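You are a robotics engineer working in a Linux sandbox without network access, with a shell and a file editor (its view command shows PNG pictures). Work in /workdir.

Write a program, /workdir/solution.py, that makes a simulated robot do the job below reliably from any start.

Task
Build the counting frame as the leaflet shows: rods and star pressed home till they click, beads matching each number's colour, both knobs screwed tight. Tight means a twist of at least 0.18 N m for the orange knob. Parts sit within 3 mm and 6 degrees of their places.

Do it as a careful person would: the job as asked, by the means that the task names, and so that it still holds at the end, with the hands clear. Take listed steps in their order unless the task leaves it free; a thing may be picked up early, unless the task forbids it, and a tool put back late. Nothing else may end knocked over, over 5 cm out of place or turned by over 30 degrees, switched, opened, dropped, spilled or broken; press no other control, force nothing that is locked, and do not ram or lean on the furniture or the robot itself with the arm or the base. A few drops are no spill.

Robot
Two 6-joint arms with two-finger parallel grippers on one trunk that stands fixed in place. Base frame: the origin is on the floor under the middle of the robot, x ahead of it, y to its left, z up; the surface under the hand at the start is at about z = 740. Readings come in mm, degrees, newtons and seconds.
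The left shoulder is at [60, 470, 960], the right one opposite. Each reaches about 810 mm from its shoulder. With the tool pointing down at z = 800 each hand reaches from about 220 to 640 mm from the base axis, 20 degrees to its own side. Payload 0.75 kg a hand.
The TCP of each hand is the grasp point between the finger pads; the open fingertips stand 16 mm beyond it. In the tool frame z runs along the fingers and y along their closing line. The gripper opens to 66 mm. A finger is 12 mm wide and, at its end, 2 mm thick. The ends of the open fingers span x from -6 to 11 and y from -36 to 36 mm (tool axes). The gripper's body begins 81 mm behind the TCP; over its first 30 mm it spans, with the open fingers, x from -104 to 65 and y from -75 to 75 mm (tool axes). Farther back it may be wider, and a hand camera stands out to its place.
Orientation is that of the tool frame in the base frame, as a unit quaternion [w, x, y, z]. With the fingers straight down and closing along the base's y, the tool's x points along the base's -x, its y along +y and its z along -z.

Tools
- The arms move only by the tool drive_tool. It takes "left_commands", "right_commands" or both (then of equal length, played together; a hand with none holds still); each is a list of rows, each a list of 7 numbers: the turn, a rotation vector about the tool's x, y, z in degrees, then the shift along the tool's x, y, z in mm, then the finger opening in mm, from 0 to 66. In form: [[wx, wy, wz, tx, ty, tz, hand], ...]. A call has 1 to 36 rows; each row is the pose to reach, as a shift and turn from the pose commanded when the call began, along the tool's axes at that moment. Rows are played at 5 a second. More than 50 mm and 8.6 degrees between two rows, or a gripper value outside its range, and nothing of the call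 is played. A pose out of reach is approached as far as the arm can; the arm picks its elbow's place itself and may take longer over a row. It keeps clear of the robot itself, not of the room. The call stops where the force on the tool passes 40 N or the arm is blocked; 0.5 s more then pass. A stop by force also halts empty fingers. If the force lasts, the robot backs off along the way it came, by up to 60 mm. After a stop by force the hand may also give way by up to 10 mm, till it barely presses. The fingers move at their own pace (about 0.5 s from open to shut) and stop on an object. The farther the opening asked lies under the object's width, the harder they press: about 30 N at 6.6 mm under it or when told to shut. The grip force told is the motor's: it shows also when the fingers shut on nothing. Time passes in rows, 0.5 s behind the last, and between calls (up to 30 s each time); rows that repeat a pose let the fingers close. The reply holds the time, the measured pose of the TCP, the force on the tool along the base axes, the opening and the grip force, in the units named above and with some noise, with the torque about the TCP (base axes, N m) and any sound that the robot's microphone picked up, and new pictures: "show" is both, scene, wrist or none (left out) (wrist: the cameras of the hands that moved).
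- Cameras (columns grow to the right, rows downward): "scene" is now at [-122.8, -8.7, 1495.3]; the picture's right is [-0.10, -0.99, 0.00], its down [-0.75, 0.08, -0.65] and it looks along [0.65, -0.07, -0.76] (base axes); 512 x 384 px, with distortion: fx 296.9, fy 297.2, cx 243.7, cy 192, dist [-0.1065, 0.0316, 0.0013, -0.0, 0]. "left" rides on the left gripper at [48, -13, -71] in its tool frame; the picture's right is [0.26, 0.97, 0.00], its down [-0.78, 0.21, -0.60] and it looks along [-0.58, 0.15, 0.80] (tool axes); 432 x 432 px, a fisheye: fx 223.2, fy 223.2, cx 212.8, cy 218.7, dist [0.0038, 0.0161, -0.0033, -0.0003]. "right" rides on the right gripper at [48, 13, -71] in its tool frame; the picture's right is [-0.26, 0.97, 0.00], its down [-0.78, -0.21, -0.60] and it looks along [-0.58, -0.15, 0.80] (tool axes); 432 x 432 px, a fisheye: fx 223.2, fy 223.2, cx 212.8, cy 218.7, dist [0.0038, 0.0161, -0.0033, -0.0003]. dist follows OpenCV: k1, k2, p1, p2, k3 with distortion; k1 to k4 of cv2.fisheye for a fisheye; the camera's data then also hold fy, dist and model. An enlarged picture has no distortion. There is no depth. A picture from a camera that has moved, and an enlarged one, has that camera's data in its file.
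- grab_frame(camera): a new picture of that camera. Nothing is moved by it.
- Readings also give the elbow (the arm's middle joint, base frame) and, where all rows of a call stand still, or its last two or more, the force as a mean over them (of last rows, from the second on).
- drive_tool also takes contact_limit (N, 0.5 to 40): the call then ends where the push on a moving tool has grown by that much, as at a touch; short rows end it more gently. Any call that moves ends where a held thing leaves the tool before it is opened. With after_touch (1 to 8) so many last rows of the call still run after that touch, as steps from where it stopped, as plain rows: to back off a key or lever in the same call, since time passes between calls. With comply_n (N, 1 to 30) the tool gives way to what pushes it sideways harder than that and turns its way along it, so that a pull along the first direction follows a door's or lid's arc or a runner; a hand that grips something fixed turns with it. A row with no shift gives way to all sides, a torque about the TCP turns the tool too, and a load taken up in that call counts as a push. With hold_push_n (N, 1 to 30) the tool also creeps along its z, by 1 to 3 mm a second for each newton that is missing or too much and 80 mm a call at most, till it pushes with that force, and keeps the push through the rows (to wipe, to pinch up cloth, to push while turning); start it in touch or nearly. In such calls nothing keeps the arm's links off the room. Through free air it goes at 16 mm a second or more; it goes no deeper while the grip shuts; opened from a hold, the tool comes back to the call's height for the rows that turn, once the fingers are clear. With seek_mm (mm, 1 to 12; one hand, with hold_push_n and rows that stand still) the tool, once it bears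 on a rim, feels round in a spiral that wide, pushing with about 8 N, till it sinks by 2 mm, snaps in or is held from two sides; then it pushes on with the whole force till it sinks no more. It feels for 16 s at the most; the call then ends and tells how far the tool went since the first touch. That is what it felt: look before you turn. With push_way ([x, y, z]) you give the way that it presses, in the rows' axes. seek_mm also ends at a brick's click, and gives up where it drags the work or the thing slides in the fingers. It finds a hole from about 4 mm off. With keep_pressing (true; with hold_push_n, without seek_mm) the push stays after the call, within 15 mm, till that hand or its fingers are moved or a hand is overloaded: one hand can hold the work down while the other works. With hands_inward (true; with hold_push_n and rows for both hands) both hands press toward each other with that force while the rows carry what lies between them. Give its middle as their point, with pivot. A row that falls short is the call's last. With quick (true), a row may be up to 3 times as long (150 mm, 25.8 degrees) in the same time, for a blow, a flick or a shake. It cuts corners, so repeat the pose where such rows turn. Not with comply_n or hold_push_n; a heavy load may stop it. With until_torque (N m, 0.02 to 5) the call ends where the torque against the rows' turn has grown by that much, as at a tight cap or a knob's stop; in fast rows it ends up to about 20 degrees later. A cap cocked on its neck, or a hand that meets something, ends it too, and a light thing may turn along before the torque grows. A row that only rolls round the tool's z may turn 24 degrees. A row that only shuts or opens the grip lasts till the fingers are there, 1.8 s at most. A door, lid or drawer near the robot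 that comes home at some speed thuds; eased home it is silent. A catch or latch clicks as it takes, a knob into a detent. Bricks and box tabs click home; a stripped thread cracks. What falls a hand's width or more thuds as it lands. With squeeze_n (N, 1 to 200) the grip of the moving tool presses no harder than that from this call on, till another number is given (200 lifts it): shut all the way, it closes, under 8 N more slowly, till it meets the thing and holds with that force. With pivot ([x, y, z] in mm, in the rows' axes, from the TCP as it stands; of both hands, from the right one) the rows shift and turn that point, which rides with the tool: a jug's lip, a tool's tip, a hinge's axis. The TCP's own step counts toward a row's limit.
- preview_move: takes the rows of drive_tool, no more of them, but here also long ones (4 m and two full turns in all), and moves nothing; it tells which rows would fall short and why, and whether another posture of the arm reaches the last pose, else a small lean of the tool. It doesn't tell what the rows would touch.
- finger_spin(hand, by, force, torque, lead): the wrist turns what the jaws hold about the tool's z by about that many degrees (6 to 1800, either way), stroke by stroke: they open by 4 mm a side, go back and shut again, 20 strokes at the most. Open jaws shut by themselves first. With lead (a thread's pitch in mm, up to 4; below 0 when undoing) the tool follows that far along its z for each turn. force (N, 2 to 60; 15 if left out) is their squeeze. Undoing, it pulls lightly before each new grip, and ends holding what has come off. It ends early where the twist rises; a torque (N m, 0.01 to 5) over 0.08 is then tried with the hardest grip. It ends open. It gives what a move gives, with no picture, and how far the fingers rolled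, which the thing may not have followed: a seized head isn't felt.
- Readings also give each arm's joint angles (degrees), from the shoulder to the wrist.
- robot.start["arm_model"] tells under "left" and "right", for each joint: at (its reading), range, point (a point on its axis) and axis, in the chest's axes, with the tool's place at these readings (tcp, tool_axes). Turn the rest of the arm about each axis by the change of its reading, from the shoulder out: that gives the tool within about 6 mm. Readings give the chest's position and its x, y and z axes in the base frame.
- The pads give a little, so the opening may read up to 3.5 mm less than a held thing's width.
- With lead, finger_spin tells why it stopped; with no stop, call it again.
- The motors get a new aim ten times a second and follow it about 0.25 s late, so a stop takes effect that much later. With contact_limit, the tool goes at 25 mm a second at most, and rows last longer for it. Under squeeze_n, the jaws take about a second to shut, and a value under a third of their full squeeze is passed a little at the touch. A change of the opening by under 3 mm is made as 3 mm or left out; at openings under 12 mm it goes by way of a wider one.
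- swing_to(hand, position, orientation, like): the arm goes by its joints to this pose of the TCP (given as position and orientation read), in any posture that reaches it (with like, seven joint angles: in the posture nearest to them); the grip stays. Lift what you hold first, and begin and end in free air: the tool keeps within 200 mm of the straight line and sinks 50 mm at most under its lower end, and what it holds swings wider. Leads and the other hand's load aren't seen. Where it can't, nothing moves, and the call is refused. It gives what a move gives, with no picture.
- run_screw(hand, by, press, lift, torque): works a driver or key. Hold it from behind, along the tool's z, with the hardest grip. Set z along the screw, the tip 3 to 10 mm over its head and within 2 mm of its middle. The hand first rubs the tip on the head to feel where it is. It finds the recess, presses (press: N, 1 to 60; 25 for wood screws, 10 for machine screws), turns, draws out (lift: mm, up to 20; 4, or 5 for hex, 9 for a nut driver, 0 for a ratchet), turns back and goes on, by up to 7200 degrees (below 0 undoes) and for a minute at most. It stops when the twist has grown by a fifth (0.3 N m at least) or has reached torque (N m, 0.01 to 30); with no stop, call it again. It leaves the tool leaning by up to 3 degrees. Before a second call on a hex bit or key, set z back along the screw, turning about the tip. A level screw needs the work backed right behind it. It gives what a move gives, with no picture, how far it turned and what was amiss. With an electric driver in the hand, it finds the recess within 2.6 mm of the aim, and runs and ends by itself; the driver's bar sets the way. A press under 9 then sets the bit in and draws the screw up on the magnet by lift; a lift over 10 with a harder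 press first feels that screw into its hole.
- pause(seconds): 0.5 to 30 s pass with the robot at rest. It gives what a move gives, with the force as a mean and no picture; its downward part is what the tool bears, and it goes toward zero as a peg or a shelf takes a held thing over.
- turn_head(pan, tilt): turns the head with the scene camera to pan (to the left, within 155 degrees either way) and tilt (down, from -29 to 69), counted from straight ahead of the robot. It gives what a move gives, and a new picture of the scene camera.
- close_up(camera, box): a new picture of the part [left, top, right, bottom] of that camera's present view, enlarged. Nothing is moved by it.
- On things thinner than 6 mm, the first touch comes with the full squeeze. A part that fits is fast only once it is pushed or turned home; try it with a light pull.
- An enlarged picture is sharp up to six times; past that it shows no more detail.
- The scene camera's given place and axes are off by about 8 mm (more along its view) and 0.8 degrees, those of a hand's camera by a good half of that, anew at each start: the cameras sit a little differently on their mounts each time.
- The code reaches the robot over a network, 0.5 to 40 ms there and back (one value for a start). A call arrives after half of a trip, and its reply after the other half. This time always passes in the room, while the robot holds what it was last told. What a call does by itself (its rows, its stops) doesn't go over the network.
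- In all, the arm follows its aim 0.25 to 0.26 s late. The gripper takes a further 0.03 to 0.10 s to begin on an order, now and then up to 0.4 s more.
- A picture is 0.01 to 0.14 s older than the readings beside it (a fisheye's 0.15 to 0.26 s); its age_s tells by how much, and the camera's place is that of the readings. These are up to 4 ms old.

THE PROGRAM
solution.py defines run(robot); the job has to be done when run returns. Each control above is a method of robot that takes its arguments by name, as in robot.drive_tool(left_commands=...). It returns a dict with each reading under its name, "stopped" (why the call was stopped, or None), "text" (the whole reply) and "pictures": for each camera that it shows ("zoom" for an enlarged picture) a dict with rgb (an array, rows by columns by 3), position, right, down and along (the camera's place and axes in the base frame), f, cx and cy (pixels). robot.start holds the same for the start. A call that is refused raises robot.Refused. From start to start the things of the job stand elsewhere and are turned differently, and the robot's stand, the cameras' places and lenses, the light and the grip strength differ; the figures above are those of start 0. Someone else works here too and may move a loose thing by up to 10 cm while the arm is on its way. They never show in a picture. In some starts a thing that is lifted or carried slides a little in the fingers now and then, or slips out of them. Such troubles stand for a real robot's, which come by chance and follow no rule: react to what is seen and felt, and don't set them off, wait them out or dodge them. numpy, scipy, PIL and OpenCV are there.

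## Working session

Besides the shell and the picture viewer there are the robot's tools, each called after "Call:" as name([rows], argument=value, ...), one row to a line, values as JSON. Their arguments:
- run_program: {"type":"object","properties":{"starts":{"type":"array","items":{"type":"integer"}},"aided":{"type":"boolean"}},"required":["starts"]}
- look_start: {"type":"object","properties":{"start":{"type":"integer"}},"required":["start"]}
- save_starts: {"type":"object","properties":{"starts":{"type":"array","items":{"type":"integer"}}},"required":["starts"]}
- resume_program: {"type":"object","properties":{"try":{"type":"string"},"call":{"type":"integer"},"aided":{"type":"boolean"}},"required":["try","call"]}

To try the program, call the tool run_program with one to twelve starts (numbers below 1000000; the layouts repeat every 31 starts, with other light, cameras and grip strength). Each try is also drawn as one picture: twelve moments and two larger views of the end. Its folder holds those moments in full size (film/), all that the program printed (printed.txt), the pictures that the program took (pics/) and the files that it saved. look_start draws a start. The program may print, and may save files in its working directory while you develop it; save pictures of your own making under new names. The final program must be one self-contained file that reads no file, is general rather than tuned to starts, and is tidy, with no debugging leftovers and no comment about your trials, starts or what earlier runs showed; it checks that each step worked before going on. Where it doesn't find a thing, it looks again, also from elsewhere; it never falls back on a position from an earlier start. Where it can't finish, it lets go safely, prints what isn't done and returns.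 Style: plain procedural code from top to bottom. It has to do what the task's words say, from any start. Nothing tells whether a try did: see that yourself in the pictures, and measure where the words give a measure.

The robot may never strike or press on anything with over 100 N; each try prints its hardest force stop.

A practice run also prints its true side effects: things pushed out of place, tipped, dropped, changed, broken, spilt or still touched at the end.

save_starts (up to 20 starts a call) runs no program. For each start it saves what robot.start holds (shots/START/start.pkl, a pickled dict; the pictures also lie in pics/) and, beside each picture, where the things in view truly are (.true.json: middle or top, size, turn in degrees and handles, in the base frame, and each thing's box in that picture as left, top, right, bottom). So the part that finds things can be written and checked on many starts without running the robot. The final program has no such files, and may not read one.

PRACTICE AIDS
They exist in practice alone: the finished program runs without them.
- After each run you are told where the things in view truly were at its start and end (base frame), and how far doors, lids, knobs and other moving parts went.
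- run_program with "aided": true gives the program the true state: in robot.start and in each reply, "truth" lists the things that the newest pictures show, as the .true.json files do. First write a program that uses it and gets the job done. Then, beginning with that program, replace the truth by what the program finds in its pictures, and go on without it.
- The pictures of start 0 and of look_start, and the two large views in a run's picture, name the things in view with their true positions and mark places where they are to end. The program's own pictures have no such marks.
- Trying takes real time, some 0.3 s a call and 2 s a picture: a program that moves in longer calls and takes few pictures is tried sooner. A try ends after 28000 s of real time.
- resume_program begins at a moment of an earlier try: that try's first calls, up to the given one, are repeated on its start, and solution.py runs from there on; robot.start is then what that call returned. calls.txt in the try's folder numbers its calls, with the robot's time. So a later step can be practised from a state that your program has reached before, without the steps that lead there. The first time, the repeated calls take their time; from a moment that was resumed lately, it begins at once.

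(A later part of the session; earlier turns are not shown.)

```bash
cd /workdir; cat src/g_survey.py src/h_hand.py
```

```text
# ---------------------------------------------------------------- what lies on the table
# Obstacles are rows of balls: x, y, z and radius.

TILES = ((545, 0), (545, -340), (545, 340), (330, -230), (330, 230))
PLATFORM_EDGE, PLATFORM_TOP, LEAFLET_EDGE, TRAY_DEPTH = 180.0, 835.0, 715.0, 312.0


def balls(points, radius):
    points = np.reshape(points, (-1, 3))
    return np.c_[points, np.full(len(points), radius)]


def grid(*ticks):
    return np.array(list(itertools.product(*ticks)), float)


def balls_of(kind):
    if kind == 'rod':
        return balls(grid([0], [0], np.linspace(-59, 59, 21)), 4.0)
    if kind == 'rail':
        return balls(np.vstack([grid(np.linspace(-129, 129, 31), [-8, 8], [0]), UP * 9]), 6.2)
    half = HEIGHTS[kind] / 2 - 3
    return balls([ring(UP * height, RADII[kind] - 3, 14)[0] for height in (-half, 0, half)], 3.2)


BALLS = {kind: balls_of(kind) for kind in HEIGHTS}
BLOCK_BALLS = balls(grid(np.linspace(-138, 138, 24), np.linspace(-53, 53, 10), [-7]), 7.5)
POST_BALLS = np.vstack([balls(grid([0], [0], np.arange(5, 92, 7)), 9.5), balls(grid([0], [0], np.arange(95, 114, 6)), 4.5)])


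def placed(pose, cloud):
    return np.c_[carry(pose, cloud[:, :3]), cloud[:, 3]]


def obstacles(job, without=None):
    """All that a hand has to keep clear of, but for one part or one post, given by its number."""
    clouds = [job.rims, job.holder, placed(job.base, BLOCK_BALLS)]
    clouds += [placed(job.base @ frame(post), POST_BALLS) for number, post in enumerate(POSTS) if number is not without]
    clouds += [placed(job.base @ part.pose, BALLS[part.kind]) for part in job.built if part is not without]
    clouds += [placed(part.pose, BALLS[part.kind]) for part in job.loose if part is not without]
    return np.vstack(clouds)


def tray_rims(job, views):
    """The rims of the white trays, from the near part of the table as seen from above."""
    cell = 4.0
    xs, ys = np.arange(230, 600, cell), np.arange(-620, 620, cell)
    places = grid(xs, ys, [job.table + 17]).reshape(len(xs), len(ys), 3)
    white = np.zeros(places.shape[:2], np.uint8)
    for view in views:
        colours = sample(view.image, project(view, places))
        white |= in_picture(view, project(view, places)) & (colours[..., 2] > 0.8 * colours[..., 0]) & (colours.min(-1) > 75)
    rims = [np.zeros((0, 4))]
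    for contour in cv2.findContours(cv2.morphologyEx(white, cv2.MORPH_OPEN, np.ones((3, 3))), cv2.RETR_EXTERNAL, cv2.CHAIN_APPROX_SIMPLE)[0]:
        corners = cv2.boxPoints(cv2.minAreaRect(contour))[:, ::-1] * cell + [xs[0], ys[0]]
        one, other = np.c_[corners[np.argsort(corners[:, 0])[:2]], np.full(2, job.table + 11)]
        if cv2.contourArea(contour) * cell ** 2 > 8000 and 150 < length(other - one) < 320:
            across = unit(other - one)
            back = np.cross(across, UP) * np.sign(across[1])
            corners = np.array([one, other, other, one]) + 7 * np.outer([1, -1, -1, 1], across) + np.outer([9, 9, TRAY_DEPTH, TRAY_DEPTH], back)
            rims += [balls(np.linspace(start, end, 32), 7.0) for start, end in zip(corners, np.roll(corners, 1, 0))]
    return np.vstack(rims)


def on_the_frame(job, view, part):
    """Whether what looks like a part is rather something of the frame itself."""
    x, y, _ = np.abs(carry(inverse(job.base), part.pose[:3, 3]))
    if part.kind == 'rail':
        return x < BASE_HALF[0] and y < 45
    columns = carry(job.base, np.vstack([POSTS, HOLES[[hole for hole in range(4) if hole not in job.empty_holes]]]))
    feet, tops = project(view, columns), project(view, columns + UP * STUD_TOP)
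    spot = project(view, part.pose[:3, 3])
    gap = distance_to_segments(spot, feet, tops) * length(part.pose[:3, 3] - view.pose[:3, 3]) / view.focal
    flat = np.abs(carry(inverse(job.base), on_level(view, spot, job.base[2, 3]))[0])
    return gap < 16 or (part.kind == 'rod' and bool(np.all(flat[:2] < BASE_HALF[:2])))


def note_holder(job):
    """Takes the holder to lie under the row of standing rods, once all four are seen."""
    rods = np.array([part.pose[:3, 3] for part in job.loose if part.kind == 'rod' and part.pose[2, 2] > 0.9])
    if len(rods) == 4:
        way = np.linalg.svd(rods - rods.mean(0))[2][0]
        middle = np.append(rods.mean(0)[:2], job.table + HOLDER_TOP - 8)
        job.holder = balls(middle + grid(np.arange(-92, 93, 11.5), [-8, 8]) @ [way, np.cross(UP, way)], 8.5)


def survey(job):
    """Looks the whole table over with the head's camera and notes the loose parts and the trays."""
    views = [look(job, job.scene, grid([x - 175, x + 185], [y - 175, y + 175], [job.table, job.table + 60])) for x, y in TILES]
    job.rims, job.loose = tray_rims(job, views), []
    for kind, count in {'rod': 4, 'rail': 1, 'knob': 2, 'star': 1, 'purple': 1, 'blue': 2, 'red': 3, 'green': 4}.items():
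        found = [part for view in views for part in parts_in_view(job, view, kind)
                 if part.pose[0, 3] < LEAFLET_EDGE + 10 and not on_the_frame(job, view, part)]
        kept = []
        for part in sorted(found, key=lambda part: -part.support * min(part.count, 40)):
            if all(length(part.pose[:3, 3] - other.pose[:3, 3]) > 20 for other in kept):
                kept.append(part)
        job.loose += kept[:count - sum(part.kind == kind for part in job.built)]
    note_holder(job)


# ---------------------------------------------------------------- moving among things

FINGER_BOXES = np.array([[[-7, 0, 4], [9, 4, 16]], [[-11, 0, -20], [13, 9, 4]], [[-18, 0, -48], [18, 16, -20]], [[-26, 0, -81], [26, 25, -48]]], float)
BODY_BOXES = np.array([[[34, -26, -100], [63, 26, -58]], [[-45, -75, -112], [65, 75, -81]], [[-104, -30, -140], [-45, 30, -88]],
                       [[-55, -55, -260], [65, 55, -112]]], float)
CORNERS = grid([0, 1], [0, 1], [0, 1])


def hand_boxes(opening, load=None):
    """The hand and what it holds, as the low and high corners of boxes in the tool's frame."""
    finger = FINGER_BOXES + [0, opening / 2, 0]
    boxes = [finger, np.sort(finger * [1, -1, 1], 1), BODY_BOXES]
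    if load:
        cloud = placed(load.grip, BALLS[load.kind][::2])
        boxes.append(np.stack([cloud[:, :3] - cloud[:, 3:], cloud[:, :3] + cloud[:, 3:]], 1))
    return np.vstack(boxes)


def clearance(pose, boxes, cloud):
    """How far the hand at this pose stays from the obstacles and from the robot's platform."""
    local = carry(inverse(pose), cloud[:, :3])
    near = np.all((local > boxes[:, 0].min(0) - 40) & (local < boxes[:, 1].max(0) + 40), 1)
    outside = np.maximum(np.maximum(boxes[:, 0] - local[near, None], local[near, None] - boxes[:, 1]), 0)
    corners = carry(pose, boxes[:, None, 0] + CORNERS * (boxes[:, None, 1] - boxes[:, None, 0]))
    platform = np.maximum(corners[..., 0] - PLATFORM_EDGE, corners[..., 2] - PLATFORM_TOP).min()
    return min(np.min(length(outside) - cloud[near, 3:], initial=30.0), platform)


def lowest(pose, boxes):
    return carry(pose, boxes[:, None, 0] + CORNERS * (boxes[:, None, 1] - boxes[:, None, 0]))[..., 2].min()


def raised(arm, pose, height):
    """The joints for this pose lifted to a height, and drawn in as far as the arm's reach asks."""
    inward = level(bearing(arm.shoulder - pose[:3, 3]))
    for back in range(0, 200, 15):
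        joints = joints_for(arm, shifted(pose, UP * max(height - pose[2, 3], 0) + inward * back))
        if joints[2] > JOINT_RANGE[2, 0] or height <= pose[2, 3]:
            break
    return joints


def between(start, end, stride=3.5):
    count = int(np.max(np.abs(end - start) * [1, 1, 1, 0.6, 0.6, 0.5]) / stride) + 1
    return list(np.linspace(start, end, count + 1)[1:])


def travel(job, arm, goal, opening=None):
    """Goes to a pose in free air by the lowest way that is clear of everything."""
    cloud, boxes = obstacles(job), hand_boxes(arm.width if arm.load else max(arm.width, opening or 0), arm.load)
    ends = min(clearance(pose, boxes, cloud) for pose in (arm.tool, goal))
    ways = []
    for height in np.arange(min(arm.tool[2, 3], goal[2, 3]), job.table + 380, 25):
        stops = [arm.joints, raised(arm, arm.tool, height), raised(arm, goal, height), joints_for(arm, goal)]
        path = [joints for start, end in zip(stops, stops[1:]) if np.abs(end - start).max() > 0.05 for joints in between(start, end)] or stops[-1:]
        poses = true_tool(arm, np.array([fine for start, end in zip([arm.joints] + path, path) for fine in between(start, end, 1.5)]))
        room = min(min(clearance(pose, boxes, cloud), lowest(pose, boxes) - job.table - 8) for pose in poses)
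        ways.append((min(room, 18, ends - 1) + min(min(map(room_of, path)) + 4, 0), -height, path))
        if ways[-1][0] >= min(18, ends - 1):
            break
    return follow(arm, max(ways, key=lambda way: way[:2])[2], opening)


def commanded(arm):
    return backward(arm, arm.command)


def nudge(arm, goal, point, drop=0.0, twist=False):
    """Moves a point of the tool's frame over its place at the goal pose, by the wrist's joints, and lowers it
    by the shoulder. The wrist follows small changes, in which the arm's larger joints would stick."""
    miss = np.r_[carry(goal, point) - carry(arm.tool, point), step_between(arm.tool, goal)[3:]]
    miss[2] = -drop
    joints = [1, 3, 4, 5] if drop else [3, 4, 5]
    weights = np.array([1, 1, bool(drop), 0.2, 0.2, 2.0 if twist else 0.1])
    slopes = jacobian(arm, arm.joints, carry(arm.tool, point))[:, joints]
    command = commanded(arm)
    command[joints] += np.clip(np.linalg.lstsq(slopes * weights[:, None], miss * weights, rcond=None)[0], -3, 3)
    return play(arm, [command] * 3)


def trim(arm, goal, point, tolerance=0.25, twist=False):
    """Brings a point of the tool's frame exactly over its place at the goal pose. Gives the miss that is left."""
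    for attempt in range(5):
        miss = length((carry(goal, point) - carry(arm.tool, point))[:2])
        skewed = twist and abs(step_between(arm.tool, goal)[5]) > 0.2
        log('   trim', carry(goal, point) - carry(arm.tool, point), step_between(arm.tool, goal)[3:])
        if attempt == 4 or (miss < tolerance and not skewed) or nudge(arm, goal, point, 0.0, twist):
            return miss


def strain(arm):
    """By how many degrees the shoulder is led down beyond what its friction holds."""
    hang, friction = droop(arm, arm.joints)
    return (commanded(arm) + hang - friction - arm.joints)[1]


def sink(arm, goal, point, depth, twist=False):
    """Lowers a point of the tool's frame gently to this depth under its place at the goal pose, or till
    it rests on something. Gives the depth reached."""
    for _ in range(30):
        reached = (carry(goal, point) - carry(arm.tool, point))[2]
        log('   sink', carry(goal, point) - carry(arm.tool, point), step_between(arm.tool, goal)[3:], strain(arm), arm.force)
        if reached > depth or strain(arm) > 0.9:
            break
        if strain(arm) < -0.5:
            play(arm, [commanded(arm) - np.eye(6)[1] * (strain(arm) + 0.35)] * 2)
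        elif nudge(arm, goal, point, 1.5, twist):
            break
    return (carry(goal, point) - carry(arm.tool, point))[2]


def press(arm, pose, point, force, rows=8):
    """Presses down with a point of the tool's frame, harder row by row, while the tool heads for the pose."""
    joints = joints_for(arm, pose)
    lead = np.degrees(jacobian(arm, joints, carry(pose, point))[2]) * -force / 1000 / STIFFNESS
    start, end = commanded(arm), rest_command(arm, joints) + lead
    return play(arm, [*np.linspace(start, end, rows + 1)[1:], end, end])


def settle(arm, goal, point=(0.0, 0.0, 0.0), tolerance=0.25, twist=False):
    """Goes straight to a pose nearby, and exactly so with one point of the tool's frame."""
    aim = goal
    for _ in range(3):
        if line(arm, aim, speed=12.0):
            return 99.0
        miss = carry(goal, point) - carry(arm.tool, point)
        if length(miss[:2]) < 2.5 and abs(miss[2]) < 1.5:
            break
        aim = shifted(aim, 0.7 * miss)
    return trim(arm, goal, point, tolerance, twist)


def set_grip(arm, opening):
    return play(arm, [commanded(arm) if arm.command is not None else rest_command(arm, arm.joints)] * 2, opening)


def pinches(arm, place, tilt):
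    """Tool axes with a level closing line and this tilt, from all sides that the arm may come from."""
    swivels = range(-150, 151, 15) if tilt == 0 else range(-90, 91, 15)
    return [tool_axes(bearing(place - arm.shoulder) + swivel, tilt) for swivel in swivels]


def ease(arm, poses):
    """A mark for how well the arm's joints manage these poses; it falls steeply near their limits."""
    joints = np.array([joints_for(arm, pose) for pose in poses])
    room = min(map(room_of, joints))
    return min(room, 12) / 4 + 3 * min(room - 2, 0) - np.abs(joints[:, 3]).max() / 50 - np.abs(joints[:, 5]).max() / 150
```

```bash
cd /workdir; cat src/i_drag.py src/j_pick.py; cat exp/dev.py exp/e5.py exp/e6.py exp/e7.py
```

```text
# ---------------------------------------------------------------- bringing the base within reach
# The base is too far off for upright work and too heavy to lift. Drawn by a post, it follows like a trailer.

TRAILER = 225.0
PULLS = np.array([[post, heading, distance] for post in (0, 1) for heading in range(0, 360, 15) for distance in (20, 45, 80, 130, 190)], float)


def spots(states, points):
    """Where points of the base's top lie for states of x, y and yaw, as complex numbers."""
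    return (states[..., 0] + 1j * states[..., 1])[..., None] + np.exp(1j * np.radians(states[..., 2:])) * (points[..., 0] + 1j * points[..., 1])


def pulled(states, pulls, share=1.0):
    """The states after pulls of post, heading and distance."""
    post = (POSTS[:, 0] + 1j * POSTS[:, 1])[pulls[..., 0].astype(int)]
    yaw, heading = np.radians(states[..., 2]), np.radians(pulls[..., 1])
    skew = wrap(yaw + np.angle(post) - heading, 2 * np.pi)
    turned = yaw + 2 * np.arctan(np.tan(skew / 2) * np.exp(-share * pulls[..., 2] / TRAILER)) - skew
    middle = states[..., 0] + 1j * states[..., 1] + share * pulls[..., 2] * np.exp(1j * heading) + post * (np.exp(1j * yaw) - np.exp(1j * turned))
    return np.stack([middle.real, middle.imag, np.degrees(turned)], -1)


def crowding(states, cloud):
    """How far the base, with a margin round it, reaches into things or beyond the free part of the table."""
    local = (cloud[:, 0] + 1j * cloud[:, 1] - spots(states, np.zeros((1, 2)))) * np.exp(-1j * np.radians(states[..., 2:]))
    depth = np.minimum(BASE_HALF[0] - np.abs(local.real), BASE_HALF[1] - np.abs(local.imag)) + cloud[:, 3] + 12
    corners = spots(states, grid([-1, 1], [-1, 1]) * BASE_HALF[:2]).real
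    return np.maximum.reduce([depth.max(-1, initial=0), 215 - corners.min(-1), corners.max(-1) - LEAFLET_EDGE])


def astray(states, goal):
    """How far the posts are from a row across the table with its middle at the goal."""
    ends = spots(states, POSTS * [1, 0, 0]) - complex(*goal)
    return np.minimum(*(np.abs(ends - way * 1j * POSTS[:, 0]).max(-1) for way in (1, -1)))


def plan_pull(job, goal):
    """The first of the few pulls that best bring the base to the goal."""
    cloud = np.vstack([job.rims[::2], *(placed(part.pose, BALLS[part.kind])[::5] for part in job.loose)])
    states, firsts, costs, best = job.placements[-1][None], np.zeros(1, int), np.zeros(1), []
    cloud = cloud[(np.abs(cloud[:, 1]) < 420) & (cloud[:, 2] < job.table + BASE_HEIGHT + 10)]
    for depth in range(5):
        before, pull = np.divmod(np.arange(len(states) * len(PULLS)), len(PULLS))
        after = pulled(states[before], PULLS[pull])
        hitch = np.stack([spots(state, POSTS[PULLS[pull, 0].astype(int), None])[:, 0] for state in (states[before], after)])
        reach = np.minimum(*(np.abs(hitch - complex(*arm.shoulder[:2])).max(0) for arm in (job.left, job.right)))
        swung = np.abs(after[:, 2] - states[before, 2])
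        cost = costs[before] + 14 + 0.03 * PULLS[pull, 2] + 0.15 * np.maximum(reach - 620, 0) + 0.3 * swung * (swung > 25)
        order = np.argsort(np.where((reach < 715) & (swung < 36), cost + astray(after, goal), np.inf))[:1500]
        order = order[(reach[order] < 715) & (swung[order] < 36)]
        start = crowding(states, cloud)[before[order]]
        for share in (0.33, 0.67, 1.0):
            cost[order] += 1.5 * np.maximum(crowding(pulled(states[before[order]], PULLS[pull[order]], share), cloud) - start * (1 - share), 0)
        order = order[np.argsort(cost[order] + astray(after[order], goal))]
        order = order[np.sort(np.unique(np.round(after[order] / [20, 20, 8]), axis=0, return_index=True)[1])][:120]
        if not len(order):
            break
        states, firsts, costs = after[order], (pull[order] if depth == 0 else firsts[before[order]]), cost[order]
        best += zip(costs + 3 * np.maximum(astray(states, goal) - 12, 0), firsts)
    if not best:
        raise Stuck('neither post of the base is within reach')
    return PULLS[min(best)[1]]


def plan_post_grip(job, pull):
    """The arm and the poses at which it takes the post and lets it go."""
    number, way = int(pull[0]), level(pull[1]) * pull[2]
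    post, cloud, plans = carry(job.base, POSTS[number]), obstacles(job, number), []
    own, swung = placed(frame(post), POST_BALLS), pulled(job.placements[-1], pull)[2] - job.placements[-1][2]
    for arm, tilt, height in itertools.product((job.left, job.right), (0, 15, 30, 45), (35, 50, 65, 82)):
        if length(post[:2] - arm.shoulder[:2]) > 760:
            continue
        for axes in pinches(arm, post, tilt):
            start = frame(post + UP * height, axes)
            end = frame(start[:3, 3] + way, turn(UP * swung) @ axes)
            mark = ease(arm, [start, end, shifted(start, UP * (160 - height)), shifted(end, UP * (160 - height))])
            mark += 3 * abs(axes[:, 1] @ unit(way)) - height / 25
            if mark > max([plan[0] for plan in plans], default=-60):
                room = min(clearance(start, hand_boxes(40), cloud), clearance(start, hand_boxes(40)[8:], own))
                plans.append((mark + 1.5 * min(room - 6, 0), arm, start, end))
    if not plans:
        raise Stuck('no hand can take the base by a post')
    return max(plans, key=lambda plan: plan[0])[1:]


def pull_base(job, pull):
    """Makes one pull, unless the post is no longer where it was seen."""
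    arm, start, end = plan_post_grip(job, pull)
    other = job.right if arm is job.left else job.left
    if other.tool[1, 3] * other.sign < 380:
        retire(job, other)
    above = UP * (job.base[2, 3] + 160 - start[2, 3])
    travel(job, arm, shifted(start, above), 40.0)
    tip = job.base @ frame(POSTS[int(pull[0])] + UP * STUD_TOP)
    post = fitted([look(job, arm, carry(tip, [[0, 0, 0], [0, 0, -50]]), 20)], 'post', tip, [5, 5, 1, 1, 1, 0.1], (7, 4, 2.5, 1.5, 1))
    log('post', arm.side, 'support', post.support, 'shift', post.pose[:3, 3] - tip[:3, 3], 'joints', arm.joints)
    if post.support > 0.3:
        shift = (post.pose[:3, 3] - tip[:3, 3]) * [1, 1, 0]
        if settle(arm, shifted(start, shift), tolerance=1.5) < 4:
            set_grip(arm, SHUT)
            log('grip', arm.width)
            if 12 < arm.width < 22:
                line(arm, shifted(end, shift), speed=10.0)
                log('pulled', step_between(shifted(end, shift), arm.tool), arm.width, arm.force)
                play(arm, [rest_command(arm, arm.joints)])
            set_grip(arm, 40.0)
        line(arm, shifted(arm.tool, above))
    return arm


def retire(job, arm):
    """Takes a hand out of the other's way and out of the head's view."""
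    travel(job, arm, frame([250, arm.sign * 430, TABLE + 320], tool_axes(0)))


def bring_base(job, goal):
    """Draws the base till it stands across the table with its middle at the goal."""
    for _ in range(14):
        if astray(job.placements[-1], goal) < 24:
            return
        pull = plan_pull(job, goal)
        log('state', job.placements[-1], 'pull', pull, 'expect', pulled(job.placements[-1], pull))
        retire(job, pull_base(job, pull))
        new_placement(job)
    raise Stuck('the base could not be brought within reach')


# ---------------------------------------------------------------- picking up

# The height on the part at which it is pinched, how far along the fingers that lies, and its width there.
PINCH = {'rod': (48.0, 3.0, 8.0), 'rail': (1.5, 10.0, 28.0), 'knob': (2.0, 9.0, 28.0), 'star': (1.5, 11.0, 44.0),
         **dict.fromkeys(COLOURS, (2.5, 10.0, 30.0))}
SPIN_STEP = {'rail': 180, 'star': 72}
FLIP = frame(np.zeros(3), turn([0, 180, 0]))


def hold_of(kind, spin, tilt, along=0.0):
    """The tool's pose in the frame of a part that it pinches."""
    height, depth, _ = PINCH[kind]
    axes = tool_axes(spin, tilt)
    return frame([along, 0, height] - depth * axes[:, 2], axes)


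def holds_of(part, tilt):
    """All the ways to pinch a part with this tilt of the tool against its axis."""
    if part.kind == 'rail':
        return [hold_of('rail', spin, tilt, along) for spin in (0, 180) for along in (0, -50, 50)]
    if part.kind == 'star':
        return [shifted(hold_of('star', point + side, tilt), 4.0 * level(point)) for point in range(0, 360, 72) for side in (90, -90)]
    return [hold_of(part.kind, spin, tilt) for spin in range(0, 360, 15)]


def mark_pose(job, arm, pose, boxes, cloud, rise, to_beat):
    """A mark for a working pose, by the room in the joints and round the hand."""
    mark = ease(arm, [pose, shifted(pose, UP * rise)])
    if mark > to_beat:
        room = min(clearance(pose, boxes, cloud), clearance(shifted(pose, UP * 15), boxes, cloud), lowest(pose, boxes) - job.table + 1)
        mark += 0.25 * min(room - 8, 0) + 2.5 * min(room - 2, 0)
    return mark


def best_pose(job, arm, poses, opening, cloud, rise):
    """The best of these working poses, with its mark."""
    best, boxes = (-np.inf, None), hand_boxes(opening)
    for pose in poses:
        best = max(best, (mark_pose(job, arm, pose, boxes, cloud, rise, best[0]), pose), key=lambda pair: pair[0])
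    return best


def spun(target, kind):
    """The poses of a part that are as good as the target, given its symmetry."""
    return [target @ frame(np.zeros(3), yaw=spin) for spin in range(0, 360, SPIN_STEP.get(kind, 15))]


def plan_pick(job, arm, part, target, tilts):
    """The pose for taking a part such that it can be brought to the target too: mark, pose and opening."""
    cloud, plans, width = obstacles(job, part), [], PINCH[part.kind][2]
    for tilt in tilts:
        holds = holds_of(part, tilt)
        groups = [[hold] for hold in holds] if part.kind in SPIN_STEP else [holds]
        for group, gap in itertools.product(groups, (18.0, 9.0)):
            mark, pose = best_pose(job, arm, [part.pose @ hold for hold in group], width + gap, cloud, 45)
            mark -= tilt / 25 + (18 - gap) / 6 + length(group[0][:2, 3]) / 20 * (part.kind == 'rail')
            if mark + 3 > max([plan[0] for plan in plans], default=-np.inf):
                later = best_pose(job, arm, [goal @ group[0] for goal in spun(target, part.kind)], width + 8, cloud, 35)[0]
                plans.append((mark + later, pose, width + gap))
    return max(plans, key=lambda plan: plan[0])


def upright(part):
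    return part.pose[2, 2] > 0.75


def look_at_part(job, arm, part):
    """The part as the hand's camera finds it at or near its noted place, or None."""
    kind = part.kind
    points = carry(part.pose, [[0, 0, 63], [0, 0, -10]] if kind == 'rod' else [[-80, 0, 0], [80, 0, 0]] if kind == 'rail' else [[0, 0, 0]])
    view = look(job, arm, points, RADII[kind] + 14)
    spread = [6, 6, 3, 8, 8, 3] if kind == 'rail' else [6, 6, 2.5, 2, 2, 8 if kind == 'star' else 0.1]
    guesses = [part.pose] + ([shifted(part.pose, 6 * level(angle)) for angle in range(0, 360, 60)] if kind in ('rod', 'rail') else [])
    window = (60.0, (-30, 70)) if kind == 'rod' and upright(part) else ()
    seen = best_of(fitted([view], kind, guess, spread, (7, 4, 2.5, 1.5, 1, 1), *window) for guess in guesses)
    log('look', kind, 'support', seen.support, seen.count, 'step', step_between(part.pose, seen.pose))
    return seen if seen.support > 0.45 and seen.count > 25 else None


def look_at_load(job, arm):
    """Measures how the part sits in the hand. Tells whether it is there."""
    load, kind = arm.load, arm.load.kind
    points = [[0, 0, 30], [0, 0, -63]] if kind == 'rod' else [[-125, 0, 0], [75, 0, 0], [-75, 0, 0], [125, 0, 0]] if kind == 'rail' else [[0, 0, 0]]
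    view = look(job, arm, carry(arm.tool @ load.grip, points), RADII[kind] + 8)
    view.pose = inverse(arm.tool) @ view.pose
    if kind == 'rod':
        seen = fitted([view], kind, load.grip, [1, 1, 1.5, 1, 3, 1], (4, 2.5, 1.5, 1, 1), PINCH[kind][0], (-70, 28))
    else:
        seen = fitted([view], kind, load.grip, [4, 1.5, 4, 1, 3, 3 if kind in SPIN_STEP else 1], (5, 3, 2, 1.5, 1, 1))
    log('load', kind, 'support', seen.support, seen.count, 'step', step_between(load.grip, seen.pose), 'sd', np.sqrt(np.diag(np.linalg.inv(seen.certainty + 1e-3 * np.eye(6)))))
    if seen.count > 20:
        load.grip = seen.pose
    return seen.count > 20


def holding(arm):
    return PINCH[arm.load.kind][2] - 5 < arm.width < PINCH[arm.load.kind][2] + 5


def pick(job, arm, part, target, tilts):
    """Takes a part and lifts it. Tells whether the hand has it."""
    mark, pose, opening = plan_pick(job, arm, part, target, tilts)
    log('plan', part.kind, mark, opening, joints_for(arm, pose), 'tilt', np.degrees(np.arccos(-pose[2, 2])))
    travel(job, arm, shifted(pose, UP * 45), opening)
    seen = look_at_part(job, arm, part)
    if seen is None:
        return False
    if part.kind not in SPIN_STEP:
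        seen.pose = frame(seen.pose[:3, 3], part.pose[:3, :3])
    pose, part.pose = seen.pose @ inverse(part.pose) @ pose, seen.pose
    point = UP * PINCH[part.kind][1]
    settle(arm, shifted(pose, UP * 24), point, 1.0)
    miss = settle(arm, pose, point, 0.6)
    log('at part', miss, step_between(pose, arm.tool))
    set_grip(arm, SHUT)
    grip = inverse(arm.tool) @ part.pose
    arm.load = Record(kind=part.kind, grip=shifted(grip, [0, (inverse(pose) @ part.pose - grip)[1, 3], 0]))
    log('grip', arm.width, step_between(pose, arm.tool))
    if not holding(arm):
        arm.load = None
        set_grip(arm, opening)
        line(arm, shifted(pose, UP * 45))
        return False
    job.loose = [other for other in job.loose if other is not part]
    line(arm, shifted(arm.tool, UP * 42), speed=10.0)
    return holding(arm)


import pickle, time, os, traceback
np.set_printoptions(precision=2, suppress=True, linewidth=200)
LOG = open('log.txt', 'w')
DEV = Record(calls=0, clock=0, views=0)
def log(*a): print(f'[{DEV.calls} {DEV.clock:.0f}s]', *[round(x, 2) if isinstance(x, float) else x for x in a], file=LOG, flush=True)
class Spy:
    def __init__(self, robot): self.robot, self.start, self.Refused = robot, robot.start, robot.Refused
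    def __getattr__(self, name):
        def call(**kw):
            r = getattr(self.robot, name)(**kw); DEV.calls += 1; DEV.clock = r.get('clock', DEV.clock); DEV.last = r
            extra = [l for l in r['text'].split('\n') if l and not l.startswith(('left_', 'right_', 'chest', 'head', 'clock', 'left j', 'right j', 'picture'))]
            if extra and name != 'close_up': log('  *', name, ' | '.join(extra)[:400])
            return r
        return call
def checkpoint(job, name):
    for p in job.loose + job.built + [a.load for a in (job.left, job.right) if a.load]: p.shape = None
    rb = job.robot; job.robot = job.left.robot = job.right.robot = None
    pickle.dump((job, DEV.calls), open(f'ck_{name}.pkl', 'wb')); job.robot = job.left.robot = job.right.robot = rb; log('CHECKPOINT', name)
def restore(robot, path):
    job, DEV.calls = pickle.load(open(path, 'rb')); job.robot = job.left.robot = job.right.robot = robot; return job
_look = look
def look(job, camera, points, margin=0.0):
    v = _look(job, camera, points, margin); DEV.views += 1; v.number = DEV.calls; v.pose0 = v.pose
    os.makedirs('v', exist_ok=True)
    pickle.dump(dict(png=cv2.imencode('.png', np.clip(v.image, 0, 255).astype(np.uint8))[1], side=camera.side, focal=v.focal, centre=v.centre, pose=v.pose, joints=v.joints,
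                     tool=getattr(camera, 'tool', None), base=job.base), open(f'v/{DEV.calls}.pkl', 'wb'))
    return v
_fitted = fitted
def fitted(views, kind, pose, spread, *a, **k):
    p = _fitted(views, kind, pose, spread, *a, **k)
    if len(views) == 1 and hasattr(views[0], 'number') and (views[0].camera.side != 'scene' or p.support > .6):
        with open('fits.pkl', 'ab') as f: pickle.dump((views[0].number, kind, pose, views[0].pose0 @ inverse(views[0].pose) @ p.pose, p.support), f)
    return p
def run(robot):
    robot = Spy(robot)
    try:
        job = new_job(robot); learn_errors(job); survey(job); checkpoint(job, 'cal')
        log([(p.kind, p.pose[:3, 3].round(), round(p.support, 2)) for p in job.loose])
        bring_base(job, (285, -10)); log('end', job.placements[-1]); checkpoint(job, 'A')
    except Exception: log(traceback.format_exc())
def run(robot):
    robot = Spy(robot); job = restore(robot, '/workdir/runs/019_start0/ck_A.pkl')
    try:
        for arm in (job.left, job.right):
            log(sight_base(job, arm, ((300, 0, 15, 0), (300, 30, 20, 50), (300, -30, 20, -40)))); park(arm)
        log('cal', calibrate(job), job.placements[-1], job.table); survey(job); checkpoint(job, 'A2')
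        arm = job.right; rod = min((p for p in job.loose if p.kind == 'rod'), key=lambda p: p.pose[0, 3])
        touch = job.base @ frame(HOLES[0] + UP * 63)
        log('picked', pick(job, arm, rod, touch, (0, 10, 20, 30, 40)))
        look_at_load(job, arm)
        mark, pose = best_pose(job, arm, [g @ inverse(arm.load.grip) for g in spun(touch, 'rod')], 16, obstacles(job), 35); log(mark, joints_for(arm, pose))
        travel(job, arm, shifted(pose, UP * 30))
        look_at_load(job, arm)
        view = look(job, arm, carry(job.base, BASE_FACE), 5)
        b = fit([view], new_part(base_shape(job.empty_holes), job.base, [3, 3, 3, .5, .5, 1.5]), (4, 2, 1, 1)); log('base', b.support, b.count, step_between(job.base, b.pose))
        checkpoint(job, 'hover')
    except Exception: log(traceback.format_exc())
def run(robot):
    robot = Spy(robot); job = restore(robot, '/workdir/runs/020_start0/ck_A2.pkl')
    try:
      for hole in (0, 3):
        arm = job.right; rod = min((p for p in job.loose if p.kind == 'rod'), key=lambda p: p.pose[0, 3] * (1 if hole == 0 else -1))
        touch = job.base @ frame(HOLES[hole] + UP * 63)
        log('picked', pick(job, arm, rod, touch, (0, 10, 20, 30, 40)))
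        look_at_load(job, arm)
        mark, pose = best_pose(job, arm, [g @ inverse(arm.load.grip) for g in spun(touch, 'rod')], 16, obstacles(job), 35); log(mark, joints_for(arm, pose))
        spin = inverse(touch) @ pose @ arm.load.grip
        travel(job, arm, shifted(pose, UP * 25))
        look_at_load(job, arm)
        view = look(job, arm, carry(job.base, HOLES[hole] + grid([-55, 55], [-60, 10], [0])), 5)
        b = fit([view], new_part(base_shape(job.empty_holes), job.base, [3, 3, 3, .5, .5, 1.5]), (4, 2, 1, 1)); log('base', b.support, b.count, step_between(job.base, b.pose))
        pose = b.pose @ frame(HOLES[hole] + UP * 63) @ spin @ inverse(arm.load.grip); tip = carry(arm.load.grip, [0, 0, -63])
        log('settle', settle(arm, shifted(pose, UP * 3), tip))
        log('sank', sink(arm, pose, tip, 4)); look(job, arm, carry(pose, tip), 12)
        for f, d in ((5, 6), (10, 8), (15, 8), (20, 8), (25, 5), (30, 5)):
            now = (carry(pose, tip) - carry(arm.tool, tip))[2]
            r = press(arm, shifted(pose, -UP * (now + d)), tip, f, 4); log('press', f, r, carry(pose, tip) - carry(arm.tool, tip), step_between(arm.tool, pose)[3:], arm.force, arm.width)
            if r or 'click' in arm.reply['text']: break
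        play(arm, [rest_command(arm, arm.joints)] * 2); log('rest', carry(pose, tip) - carry(arm.tool, tip), arm.force)
        set_grip(arm, 26); arm.load = None; line(arm, shifted(arm.tool, UP * 45)); look(job, arm, carry(job.base, HOLES[hole] + [[0, 0, 0], [0, 0, 110]]), 12)
        job.built.append(Record(kind='rod', pose=frame(HOLES[hole] + UP * 43))); job.empty_holes.remove(hole)
      retire(job, arm)
    except Exception: log(traceback.format_exc())
```

```bash
cd /workdir; ls runs; ls runs/022_start0 runs/021_start0 2>/dev/null | head -40; ls shots; cat tools/dv.py; nproc; free -g
```

```text
002_start1
003_start0
005_start0
006_start0
006_start1
007_start0
008_start0
009_start0
010_start0
011_start0
012_start0
013_start0
014_start10
014_start12
014_start14
014_start16
014_start17
014_start3
014_start7
014_start8
015_start10
015_start3
015_start8
016_start0
017_start0
018_start0
018_start3
019_start0
020_start0
021_start0
022_start0
023_start0
024_start0
runs/021_start0:
calls.txt
film
film.png
fits.pkl
log.txt
pics
printed.txt
solution.py
v

runs/022_start0:
calls.txt
film
film.png
log.txt
pics
printed.txt
solution.py
v
0
1
10
11
12
13
14
15
16
17
18
19
2
3
31
32
33
34
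4
5
6
7
8
9
import sys; sys.path.insert(0,'/workdir')
import pickle, cv2, numpy as np
from core import *
np.set_printoptions(precision=2,suppress=True,linewidth=200)
def montage(ims,cols,out='view/a.png',sc=1.0,tags=None):
    H=max(i.shape[0] for i in ims); W=max(i.shape[1] for i in ims); t=[]
    for k,i in enumerate(ims):
        c=np.zeros((H,W,3),np.uint8); c[:i.shape[0],:i.shape[1]]=np.clip(i,0,255)
        if sc!=1: c=cv2.resize(c,None,fx=sc,fy=sc,interpolation=cv2.INTER_CUBIC if sc>1 else cv2.INTER_AREA)
        if tags: cv2.putText(c,str(tags[k]),(3,12),0,0.45,(0,0,0),3); cv2.putText(c,str(tags[k]),(3,12),0,0.45,(255,255,0),1)
        t.append(c)
    while len(t)%cols: t.append(np.zeros_like(t[0]))
    cv2.imwrite(out,np.vstack([np.hstack(t[i:i+cols]) for i in range(0,len(t),cols)])[:,:,::-1])
S14=(3,7,8,10,12,14,16,17)
def d14(s): return pickle.load(open(f'runs/014_start{s}/d.pkl','rb'))
def overlay(view,parts,sc=1):
    im=np.clip(view.image,0,255).astype(np.uint8)
    if sc!=1: im=cv2.resize(im,None,fx=sc,fy=sc,interpolation=cv2.INTER_CUBIC)
    for part in parts:
        if part is None: continue
        for P,T,k in part.shape(carry(inverse(part.pose),view.pose[:3,3])):
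            if not len(P): continue
            P=carry(part.pose,P); n,d,f,sh,px=find_edges(view,P,T@part.pose[:3,:3].T,k,1.0)
            for uv,g in zip((project(view,P)+.5)*sc-.5,f&(abs(d)<2.5*np.hypot(.12,.4*px))):
                if abs(uv).max()<3000: cv2.circle(im,tuple(np.round(uv*16).astype(int)),12,(0,255,255) if g else (255,0,255),-1,cv2.LINE_AA,4)
    return im
def job14(s):
    D=d14(s); job=Record(table=740.,empty_holes=[0,1,2,3],scene=Record(side='scene',balance=None,error=np.zeros(6),given=picture_pose(D['scene']),lens=D['scene']))
    for h in('left','right'): setattr(job,h,Record(side=h,balance=None,error=np.zeros(21),**D[h]))
    V=D['views']; V=[V[1],V[0]]+V[2:]
    views=[new_view(getattr(job,v['tag'] if v['tag'] in('left','right') else 'scene'),v['raw'],v['focal'],v['centre'],v['pose'],v['joints']) for v in V]
    T=D['truth'][0]+(D['truth'][1] or [])
    return job,views,T
def labels(view):
    im=np.clip(view.image*0.4,0,255).astype(np.uint8)
    for k,c in dict(purple=(200,0,255),blue=(0,80,255),red=(255,0,0),green=(0,255,0),orange=(255,140,0),yellow=(255,255,0)).items(): im[painted(view.image,k)]=c
    return im
def lv(run,n):
    d=pickle.load(open(f'runs/{run}/v/{n}.pkl','rb')); d['image']=cv2.imdecode(d.pop('png'),1).astype(np.float32); return Record(number=n,**d)
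def lvs(run):
    import os
    return sorted(int(f[:-4]) for f in os.listdir(f'runs/{run}/v'))
def ck(run,name): return pickle.load(open(f'runs/{run}/ck_{name}.pkl','rb'))[0]
def fits(run):
    out=[]
    try:
        with open(f'runs/{run}/fits.pkl','rb') as f:
            while True: out.append(pickle.load(f))
    except (EOFError,FileNotFoundError): pass
    return out
def show(run,ns,cols=4,sc=.8):
    F=fits(run); ims=[]
    for n in ns:
        v=lv(run,n); G=sorted([f for f in F if f[0]==n],key=lambda f:-f[4]); G=list({g[1]:g for g in G[::-1]}.values()) if v.side!='scene' else G; ims.append(overlay(v,[new_part(shape_of(k),P,[1]*6) for m,k,_,P,s in G]))
    montage(ims,cols,sc=sc,tags=ns)
if __name__=='__main__':
    import sys; run=sys.argv[1]; a=sys.argv[2:]
    ns=[int(x) for x in a] if a and a[0].isdigit() else [n for n in lvs(run) if lv(run,n).side!='scene' and n>50][-int(a[0][1:]) if a else -12:]
    show(run,ns,min(4,len(ns)),.8 if len(ns)>3 else 1.0); print(ns)
2
               total        used        free      shared  buff/cache   available
Mem:               3           0           3           0           0           3
Swap:              0           0           0
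```

View /workdir/start0/pics/000_scene.png

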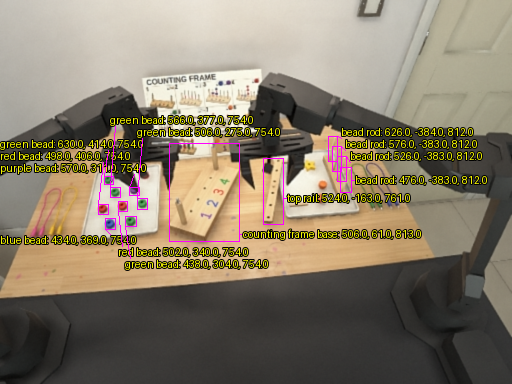

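View /workdir/runs/021_start0/film.png

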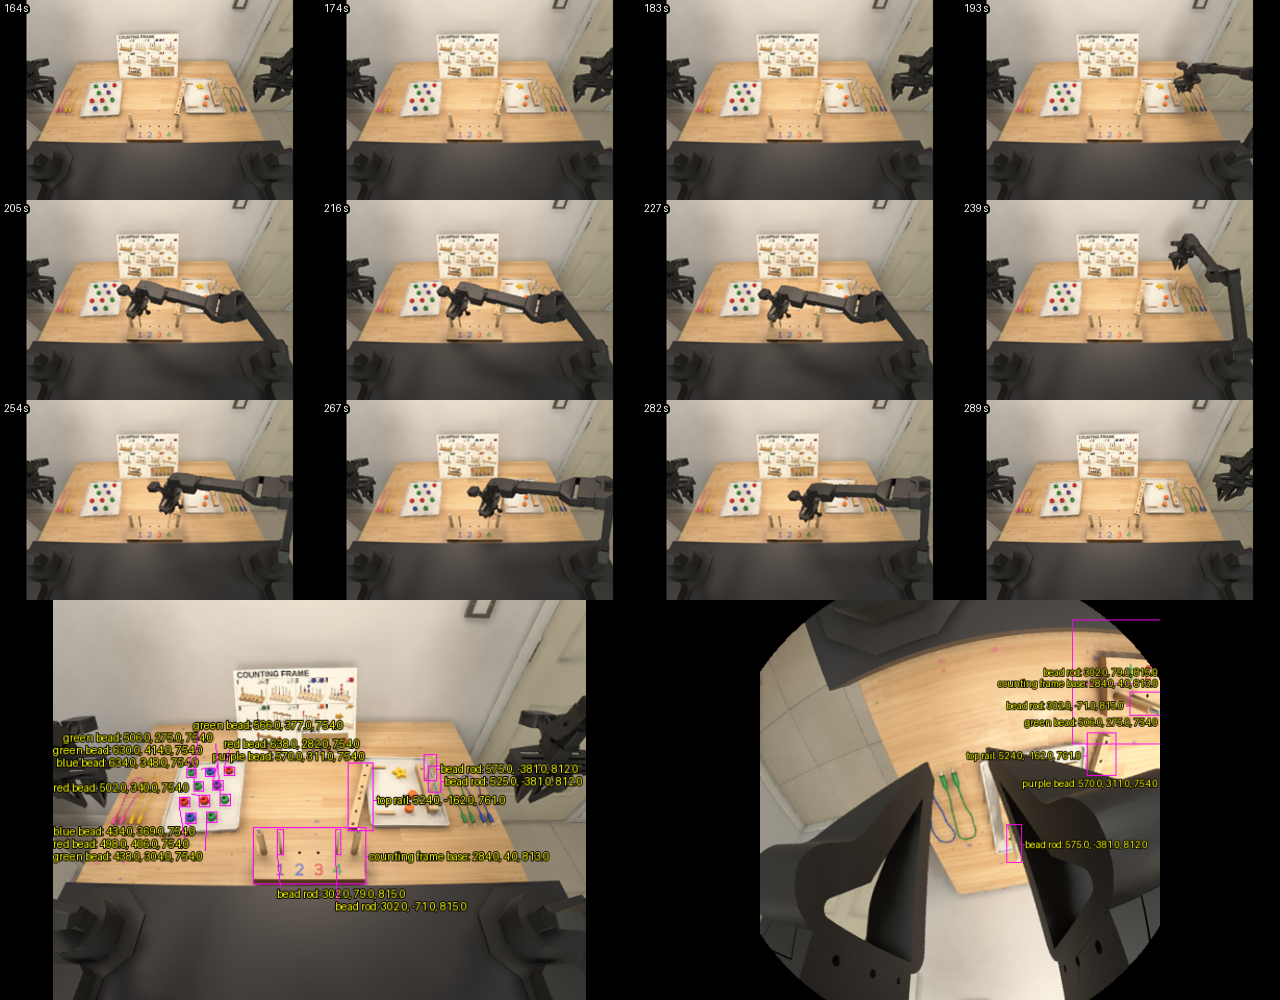

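```bash
cd /workdir; cat runs/021_start0/log.txt | cut -c1-220 | head -120
```

```text
[133 0s] plan rod 5.45 26.0 [ 11.41  15.33 109.5    1.92  43.08  -3.85] tilt 9.96
[135 187s] look rod support 0.87 52 step [-1.05  4.81 -0.33  4.86  0.28 -0.  ]
[137 190s]    trim [-0.43  0.7   0.41] [-0.14  0.07  0.01]
[139 192s]    trim [-1.94 -0.17 -1.31] [-0.04  0.33 -0.33]
[140 193s]    trim [ 0.63  0.95 -0.81] [ 0.14 -0.48  0.26]
[141 194s]    trim [ 0.21  0.75 -0.88] [ 0.11 -0.24  0.25]
[142 196s]    trim [-0.09  0.1  -0.96] [-0.12 -0.15 -0.11]
[142 196s] at part 0.14 [ 0.1  -0.11  0.96  0.12  0.15  0.11]
[143 197s] grip 6.8 [ 0.49 -1.1   0.85 -0.02  0.01  0.68]
[144 199s] picked True
[145 199s] load rod support 0.93 52 step [ 0.21 -0.1  -0.25  0.32  0.14 -0.07] sd [ 3.08  0.51  5.6   4.56  1.88 25.2 ]
[145 199s] 2.93 [67.29 47.77 48.63 -0.77 71.39  8.07]
[147 203s] load rod support 0.98 55 step [-0.2   0.11  0.61 -0.12  0.11  0.05] sd [ 3.05  0.5   5.81  4.67  1.87 25.49]
[148 203s] base 1.0 144 [ 0.11  0.92 -0.72  0.02 -0.11  0.13]
[150 206s]    trim [ 1.68 -0.6  -0.72] [-0.02  0.08  0.1 ]
[151 207s]    trim [ 1.19 -1.31 -0.9 ] [-0.17  0.12  0.1 ]
[152 208s]    trim [-0.05 -0.59 -0.91] [-0.02  0.34  0.02]
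[153 209s]    trim [ 0.07 -0.38 -0.92] [0.04 0.24 0.02]
[154 210s]    trim [-2.25  0.19 -0.92] [0.06 0.63 0.31]
[154 210s] settle 2.26
[154 210s]    sink [-2.25  0.19 -3.92] [0.06 0.63 0.31] -1.02 [ 0.2  3.1 -0.3]
[155 211s]    sink [-1.32  1.82 -1.75] [0.32 0.39 0.3 ] -0.41 [ 0.3  1.1 -0.1]
[156 212s]    sink [-2.05  1.11 -0.94] [0.21 0.59 0.32] -0.28 [0.2 3.6 0.7]
[157 214s]    sink [ 0.47 -0.68 -0.61] [-0.06  0.19 -0.15] -0.17 [0.  2.9 1.5]
[158 215s]    sink [ 0.3  -0.49 -0.41] [-0.07  0.18  0.11] -0.0 [-1.7 -3.7 -0.6]
[159 216s]    sink [ 0.51 -0.38 -0.12] [-0.02  0.07  0.1 ] 0.04 [ 0.2 -0.5  1.3]
[160 217s]    sink [ 0.2  -0.39  0.29] [-0.07  0.17  0.1 ] 0.29 [0.7 1.2 2.7]
[161 218s]    sink [-0.21  0.22  0.58] [0.03 0.23 0.12] 0.43 [-1.6 -1.5  0.8]
[162 219s]    sink [-0.02  0.64  2.76] [0.18 0.19 0.12] 0.38 [-2.  -4.  -0.4]
[163 220s]    sink [0.4  1.08 4.82] [0.4  0.04 0.17] 0.21 [-3.  -7.2  0. ]
[163 220s] sank 4.82
[165 222s] press 5 None [ 0.9   2.52 15.72] [0.4  0.05 0.01] [-1.1  0.2  2.6] 6.8
[166 224s] press 10 None [-1.04 -2.5  16.24] [-0.69  0.36 -0.07] [ 3.1  5.6 14. ] 6.8
[167 225s] press 15 None [-0.74 -0.98 16.53] [-0.54  0.32 -0.07] [-1.  -2.2 14.2] 6.8
[168 227s]   * drive_tool heard: snap
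[168 227s] press 20 None [ 0.36  0.05 19.51] [-0.33  0.17 -0.07] [ 0.3  1.7 17.7] 6.8
[169 229s] press 25 None [ 1.7   3.16 26.21] [ 0.31 -0.27 -0.03] [-1.1 -0.6 16.5] 6.8
[170 231s] press 30 None [ 3.58  6.49 39.29] [ 0.99 -0.54 -0.12] [ 1.4  4.8 17.7] 6.8
[171 232s] rest [ 3.19  6.46 39.63] [ 5.2 10.6  2.6]
[174 234s] plan rod 5.94 26.0 [ 8.5  50.49 47.05  0.87 80.64 -5.73] tilt 0.82
[176 239s] look rod support 0.98 53 step [-0.59  0.29 -0.61 -0.71 -0.3  -0.  ]
[179 243s]    trim [0.43 0.86 2.51] [ 0.08  0.15 -0.03]
[180 244s]    trim [ 0.62  0.65 -0.22] [-0.02  0.03 -0.04]
[181 246s]    trim [-0.81  0.36 -3.29] [-0.05  0.26 -0.03]
[182 247s]    trim [-0.19  0.35 -0.4 ] [-0.15  0.13 -0.04]
[182 247s] at part 0.4 [ 0.19 -0.35  0.4   0.15 -0.13  0.04]
[183 248s] grip 6.8 [ 0.09 -0.26  0.5   0.15 -0.13  0.04]
[184 250s] picked True
[185 250s] load rod support 0.93 43 step [ 0.05 -0.04 -0.14 -0.03 -0.11  0.01] sd [ 2.35  0.62  6.92  0.46  1.7  25.17]
[185 250s] 2.99 [59.66 25.93 86.99  0.19 64.82  0.84]
[187 254s] load rod support 0.96 44 step [-0.09  0.04  0.13 -0.02  0.02 -0.01] sd [ 2.26  0.58  6.88  0.44  1.67 25.31]
[188 254s] base 0.99 205 [-0.5   0.26 -0.14  0.03 -0.21 -0.01]
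[190 256s]    trim [-0.65 -0.28  0.32] [-0.15  0.16  0.16]
[191 258s]    trim [-0.55 -0.28  0.22] [-0.15  0.16  0.16]
[192 259s]    trim [ 0.5  -1.1   0.23] [-0.3  -0.06 -0.2 ]
[193 260s]    trim [-0.66  0.22  0.41] [-0.05  0.21 -0.09]
[194 261s]    trim [-0.35  0.42  0.4 ] [ 0.01  0.11 -0.25]
[194 261s] settle 0.54
[194 261s]    sink [-0.35  0.42 -2.6 ] [ 0.01  0.11 -0.25] -0.9 [0.3 0.9 0.6]
[195 262s]    sink [-0.04  0.82 -2.2 ] [ 0.01  0.11 -0.25] -0.29 [0.5 1.1 0. ]
[196 263s]    sink [ 0.15  0.84 -2.01] [0.06 0.02 0.26] -0.2 [0.7 0.5 2.3]
[197 264s]    sink [-0.35 -0.19 -1.98] [-0.15  0.16  0.01] 0.04 [ 0.8 -0.3  1.2]
[198 265s]    sink [ 0.35 -0.27 -0.69] [-0.09  0.06  0.01] 0.08 [-1.7 -3.6  0.2]
[199 266s]    sink [ 0.35 -0.27 -0.49] [-0.09  0.06  0.01] 0.25 [-2.1 -2.8  0.2]
[200 267s]    sink [ 0.19 -0.77  0.8 ] [-0.14 -0.1   0.  ] 0.21 [-0.4 -1.   1.4]
[201 269s]    sink [-0.24 -1.58  1.12] [-0.25  0.1   0.  ] 0.4 [-0.6  0.2  1.5]
[202 270s]    sink [ 0.27 -0.55  3.19] [-0.04 -0.04  0.  ] 0.38 [-0.8 -0.3  1.7]
[203 271s]    sink [-0.2   0.68  4.26] [0.27 0.13 0.17] 0.46 [-0.7 -1.3  1.2]
[203 271s] sank 4.26
[205 272s] press 5 None [-0.47  0.57  7.69] [0.05 0.27 0.01] [0.4 2.2 1.3] 6.8
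[206 274s] press 10 None [ 0.89  1.29 14.97] [0.01 0.12 0.  ] [1.  0.3 1.5] 6.8
[207 276s]   * drive_tool heard: snap
[207 276s] press 15 None [ 0.12  0.58 18.59] [-0.15  0.16  0.  ] [ 1.   1.4 14.6] 6.8
[208 278s] press 20 None [-1.25 -1.76 20.05] [-0.68  0.39 -0.  ] [-1.  -1.  18.2] 6.8
[209 279s] press 25 None [-0.13 -0.43 22.71] [-0.41  0.14 -0.  ] [ 1.2  1.1 18.2] 6.8
[210 281s] press 30 None [ 0.85  1.74 29.84] [ 0.05  0.01 -0.  ] [ 2.2  3.8 18.8] 6.8
[211 282s] rest [ 0.56  1.74 29.44] [ 1.7  2.3 -2.2]
```

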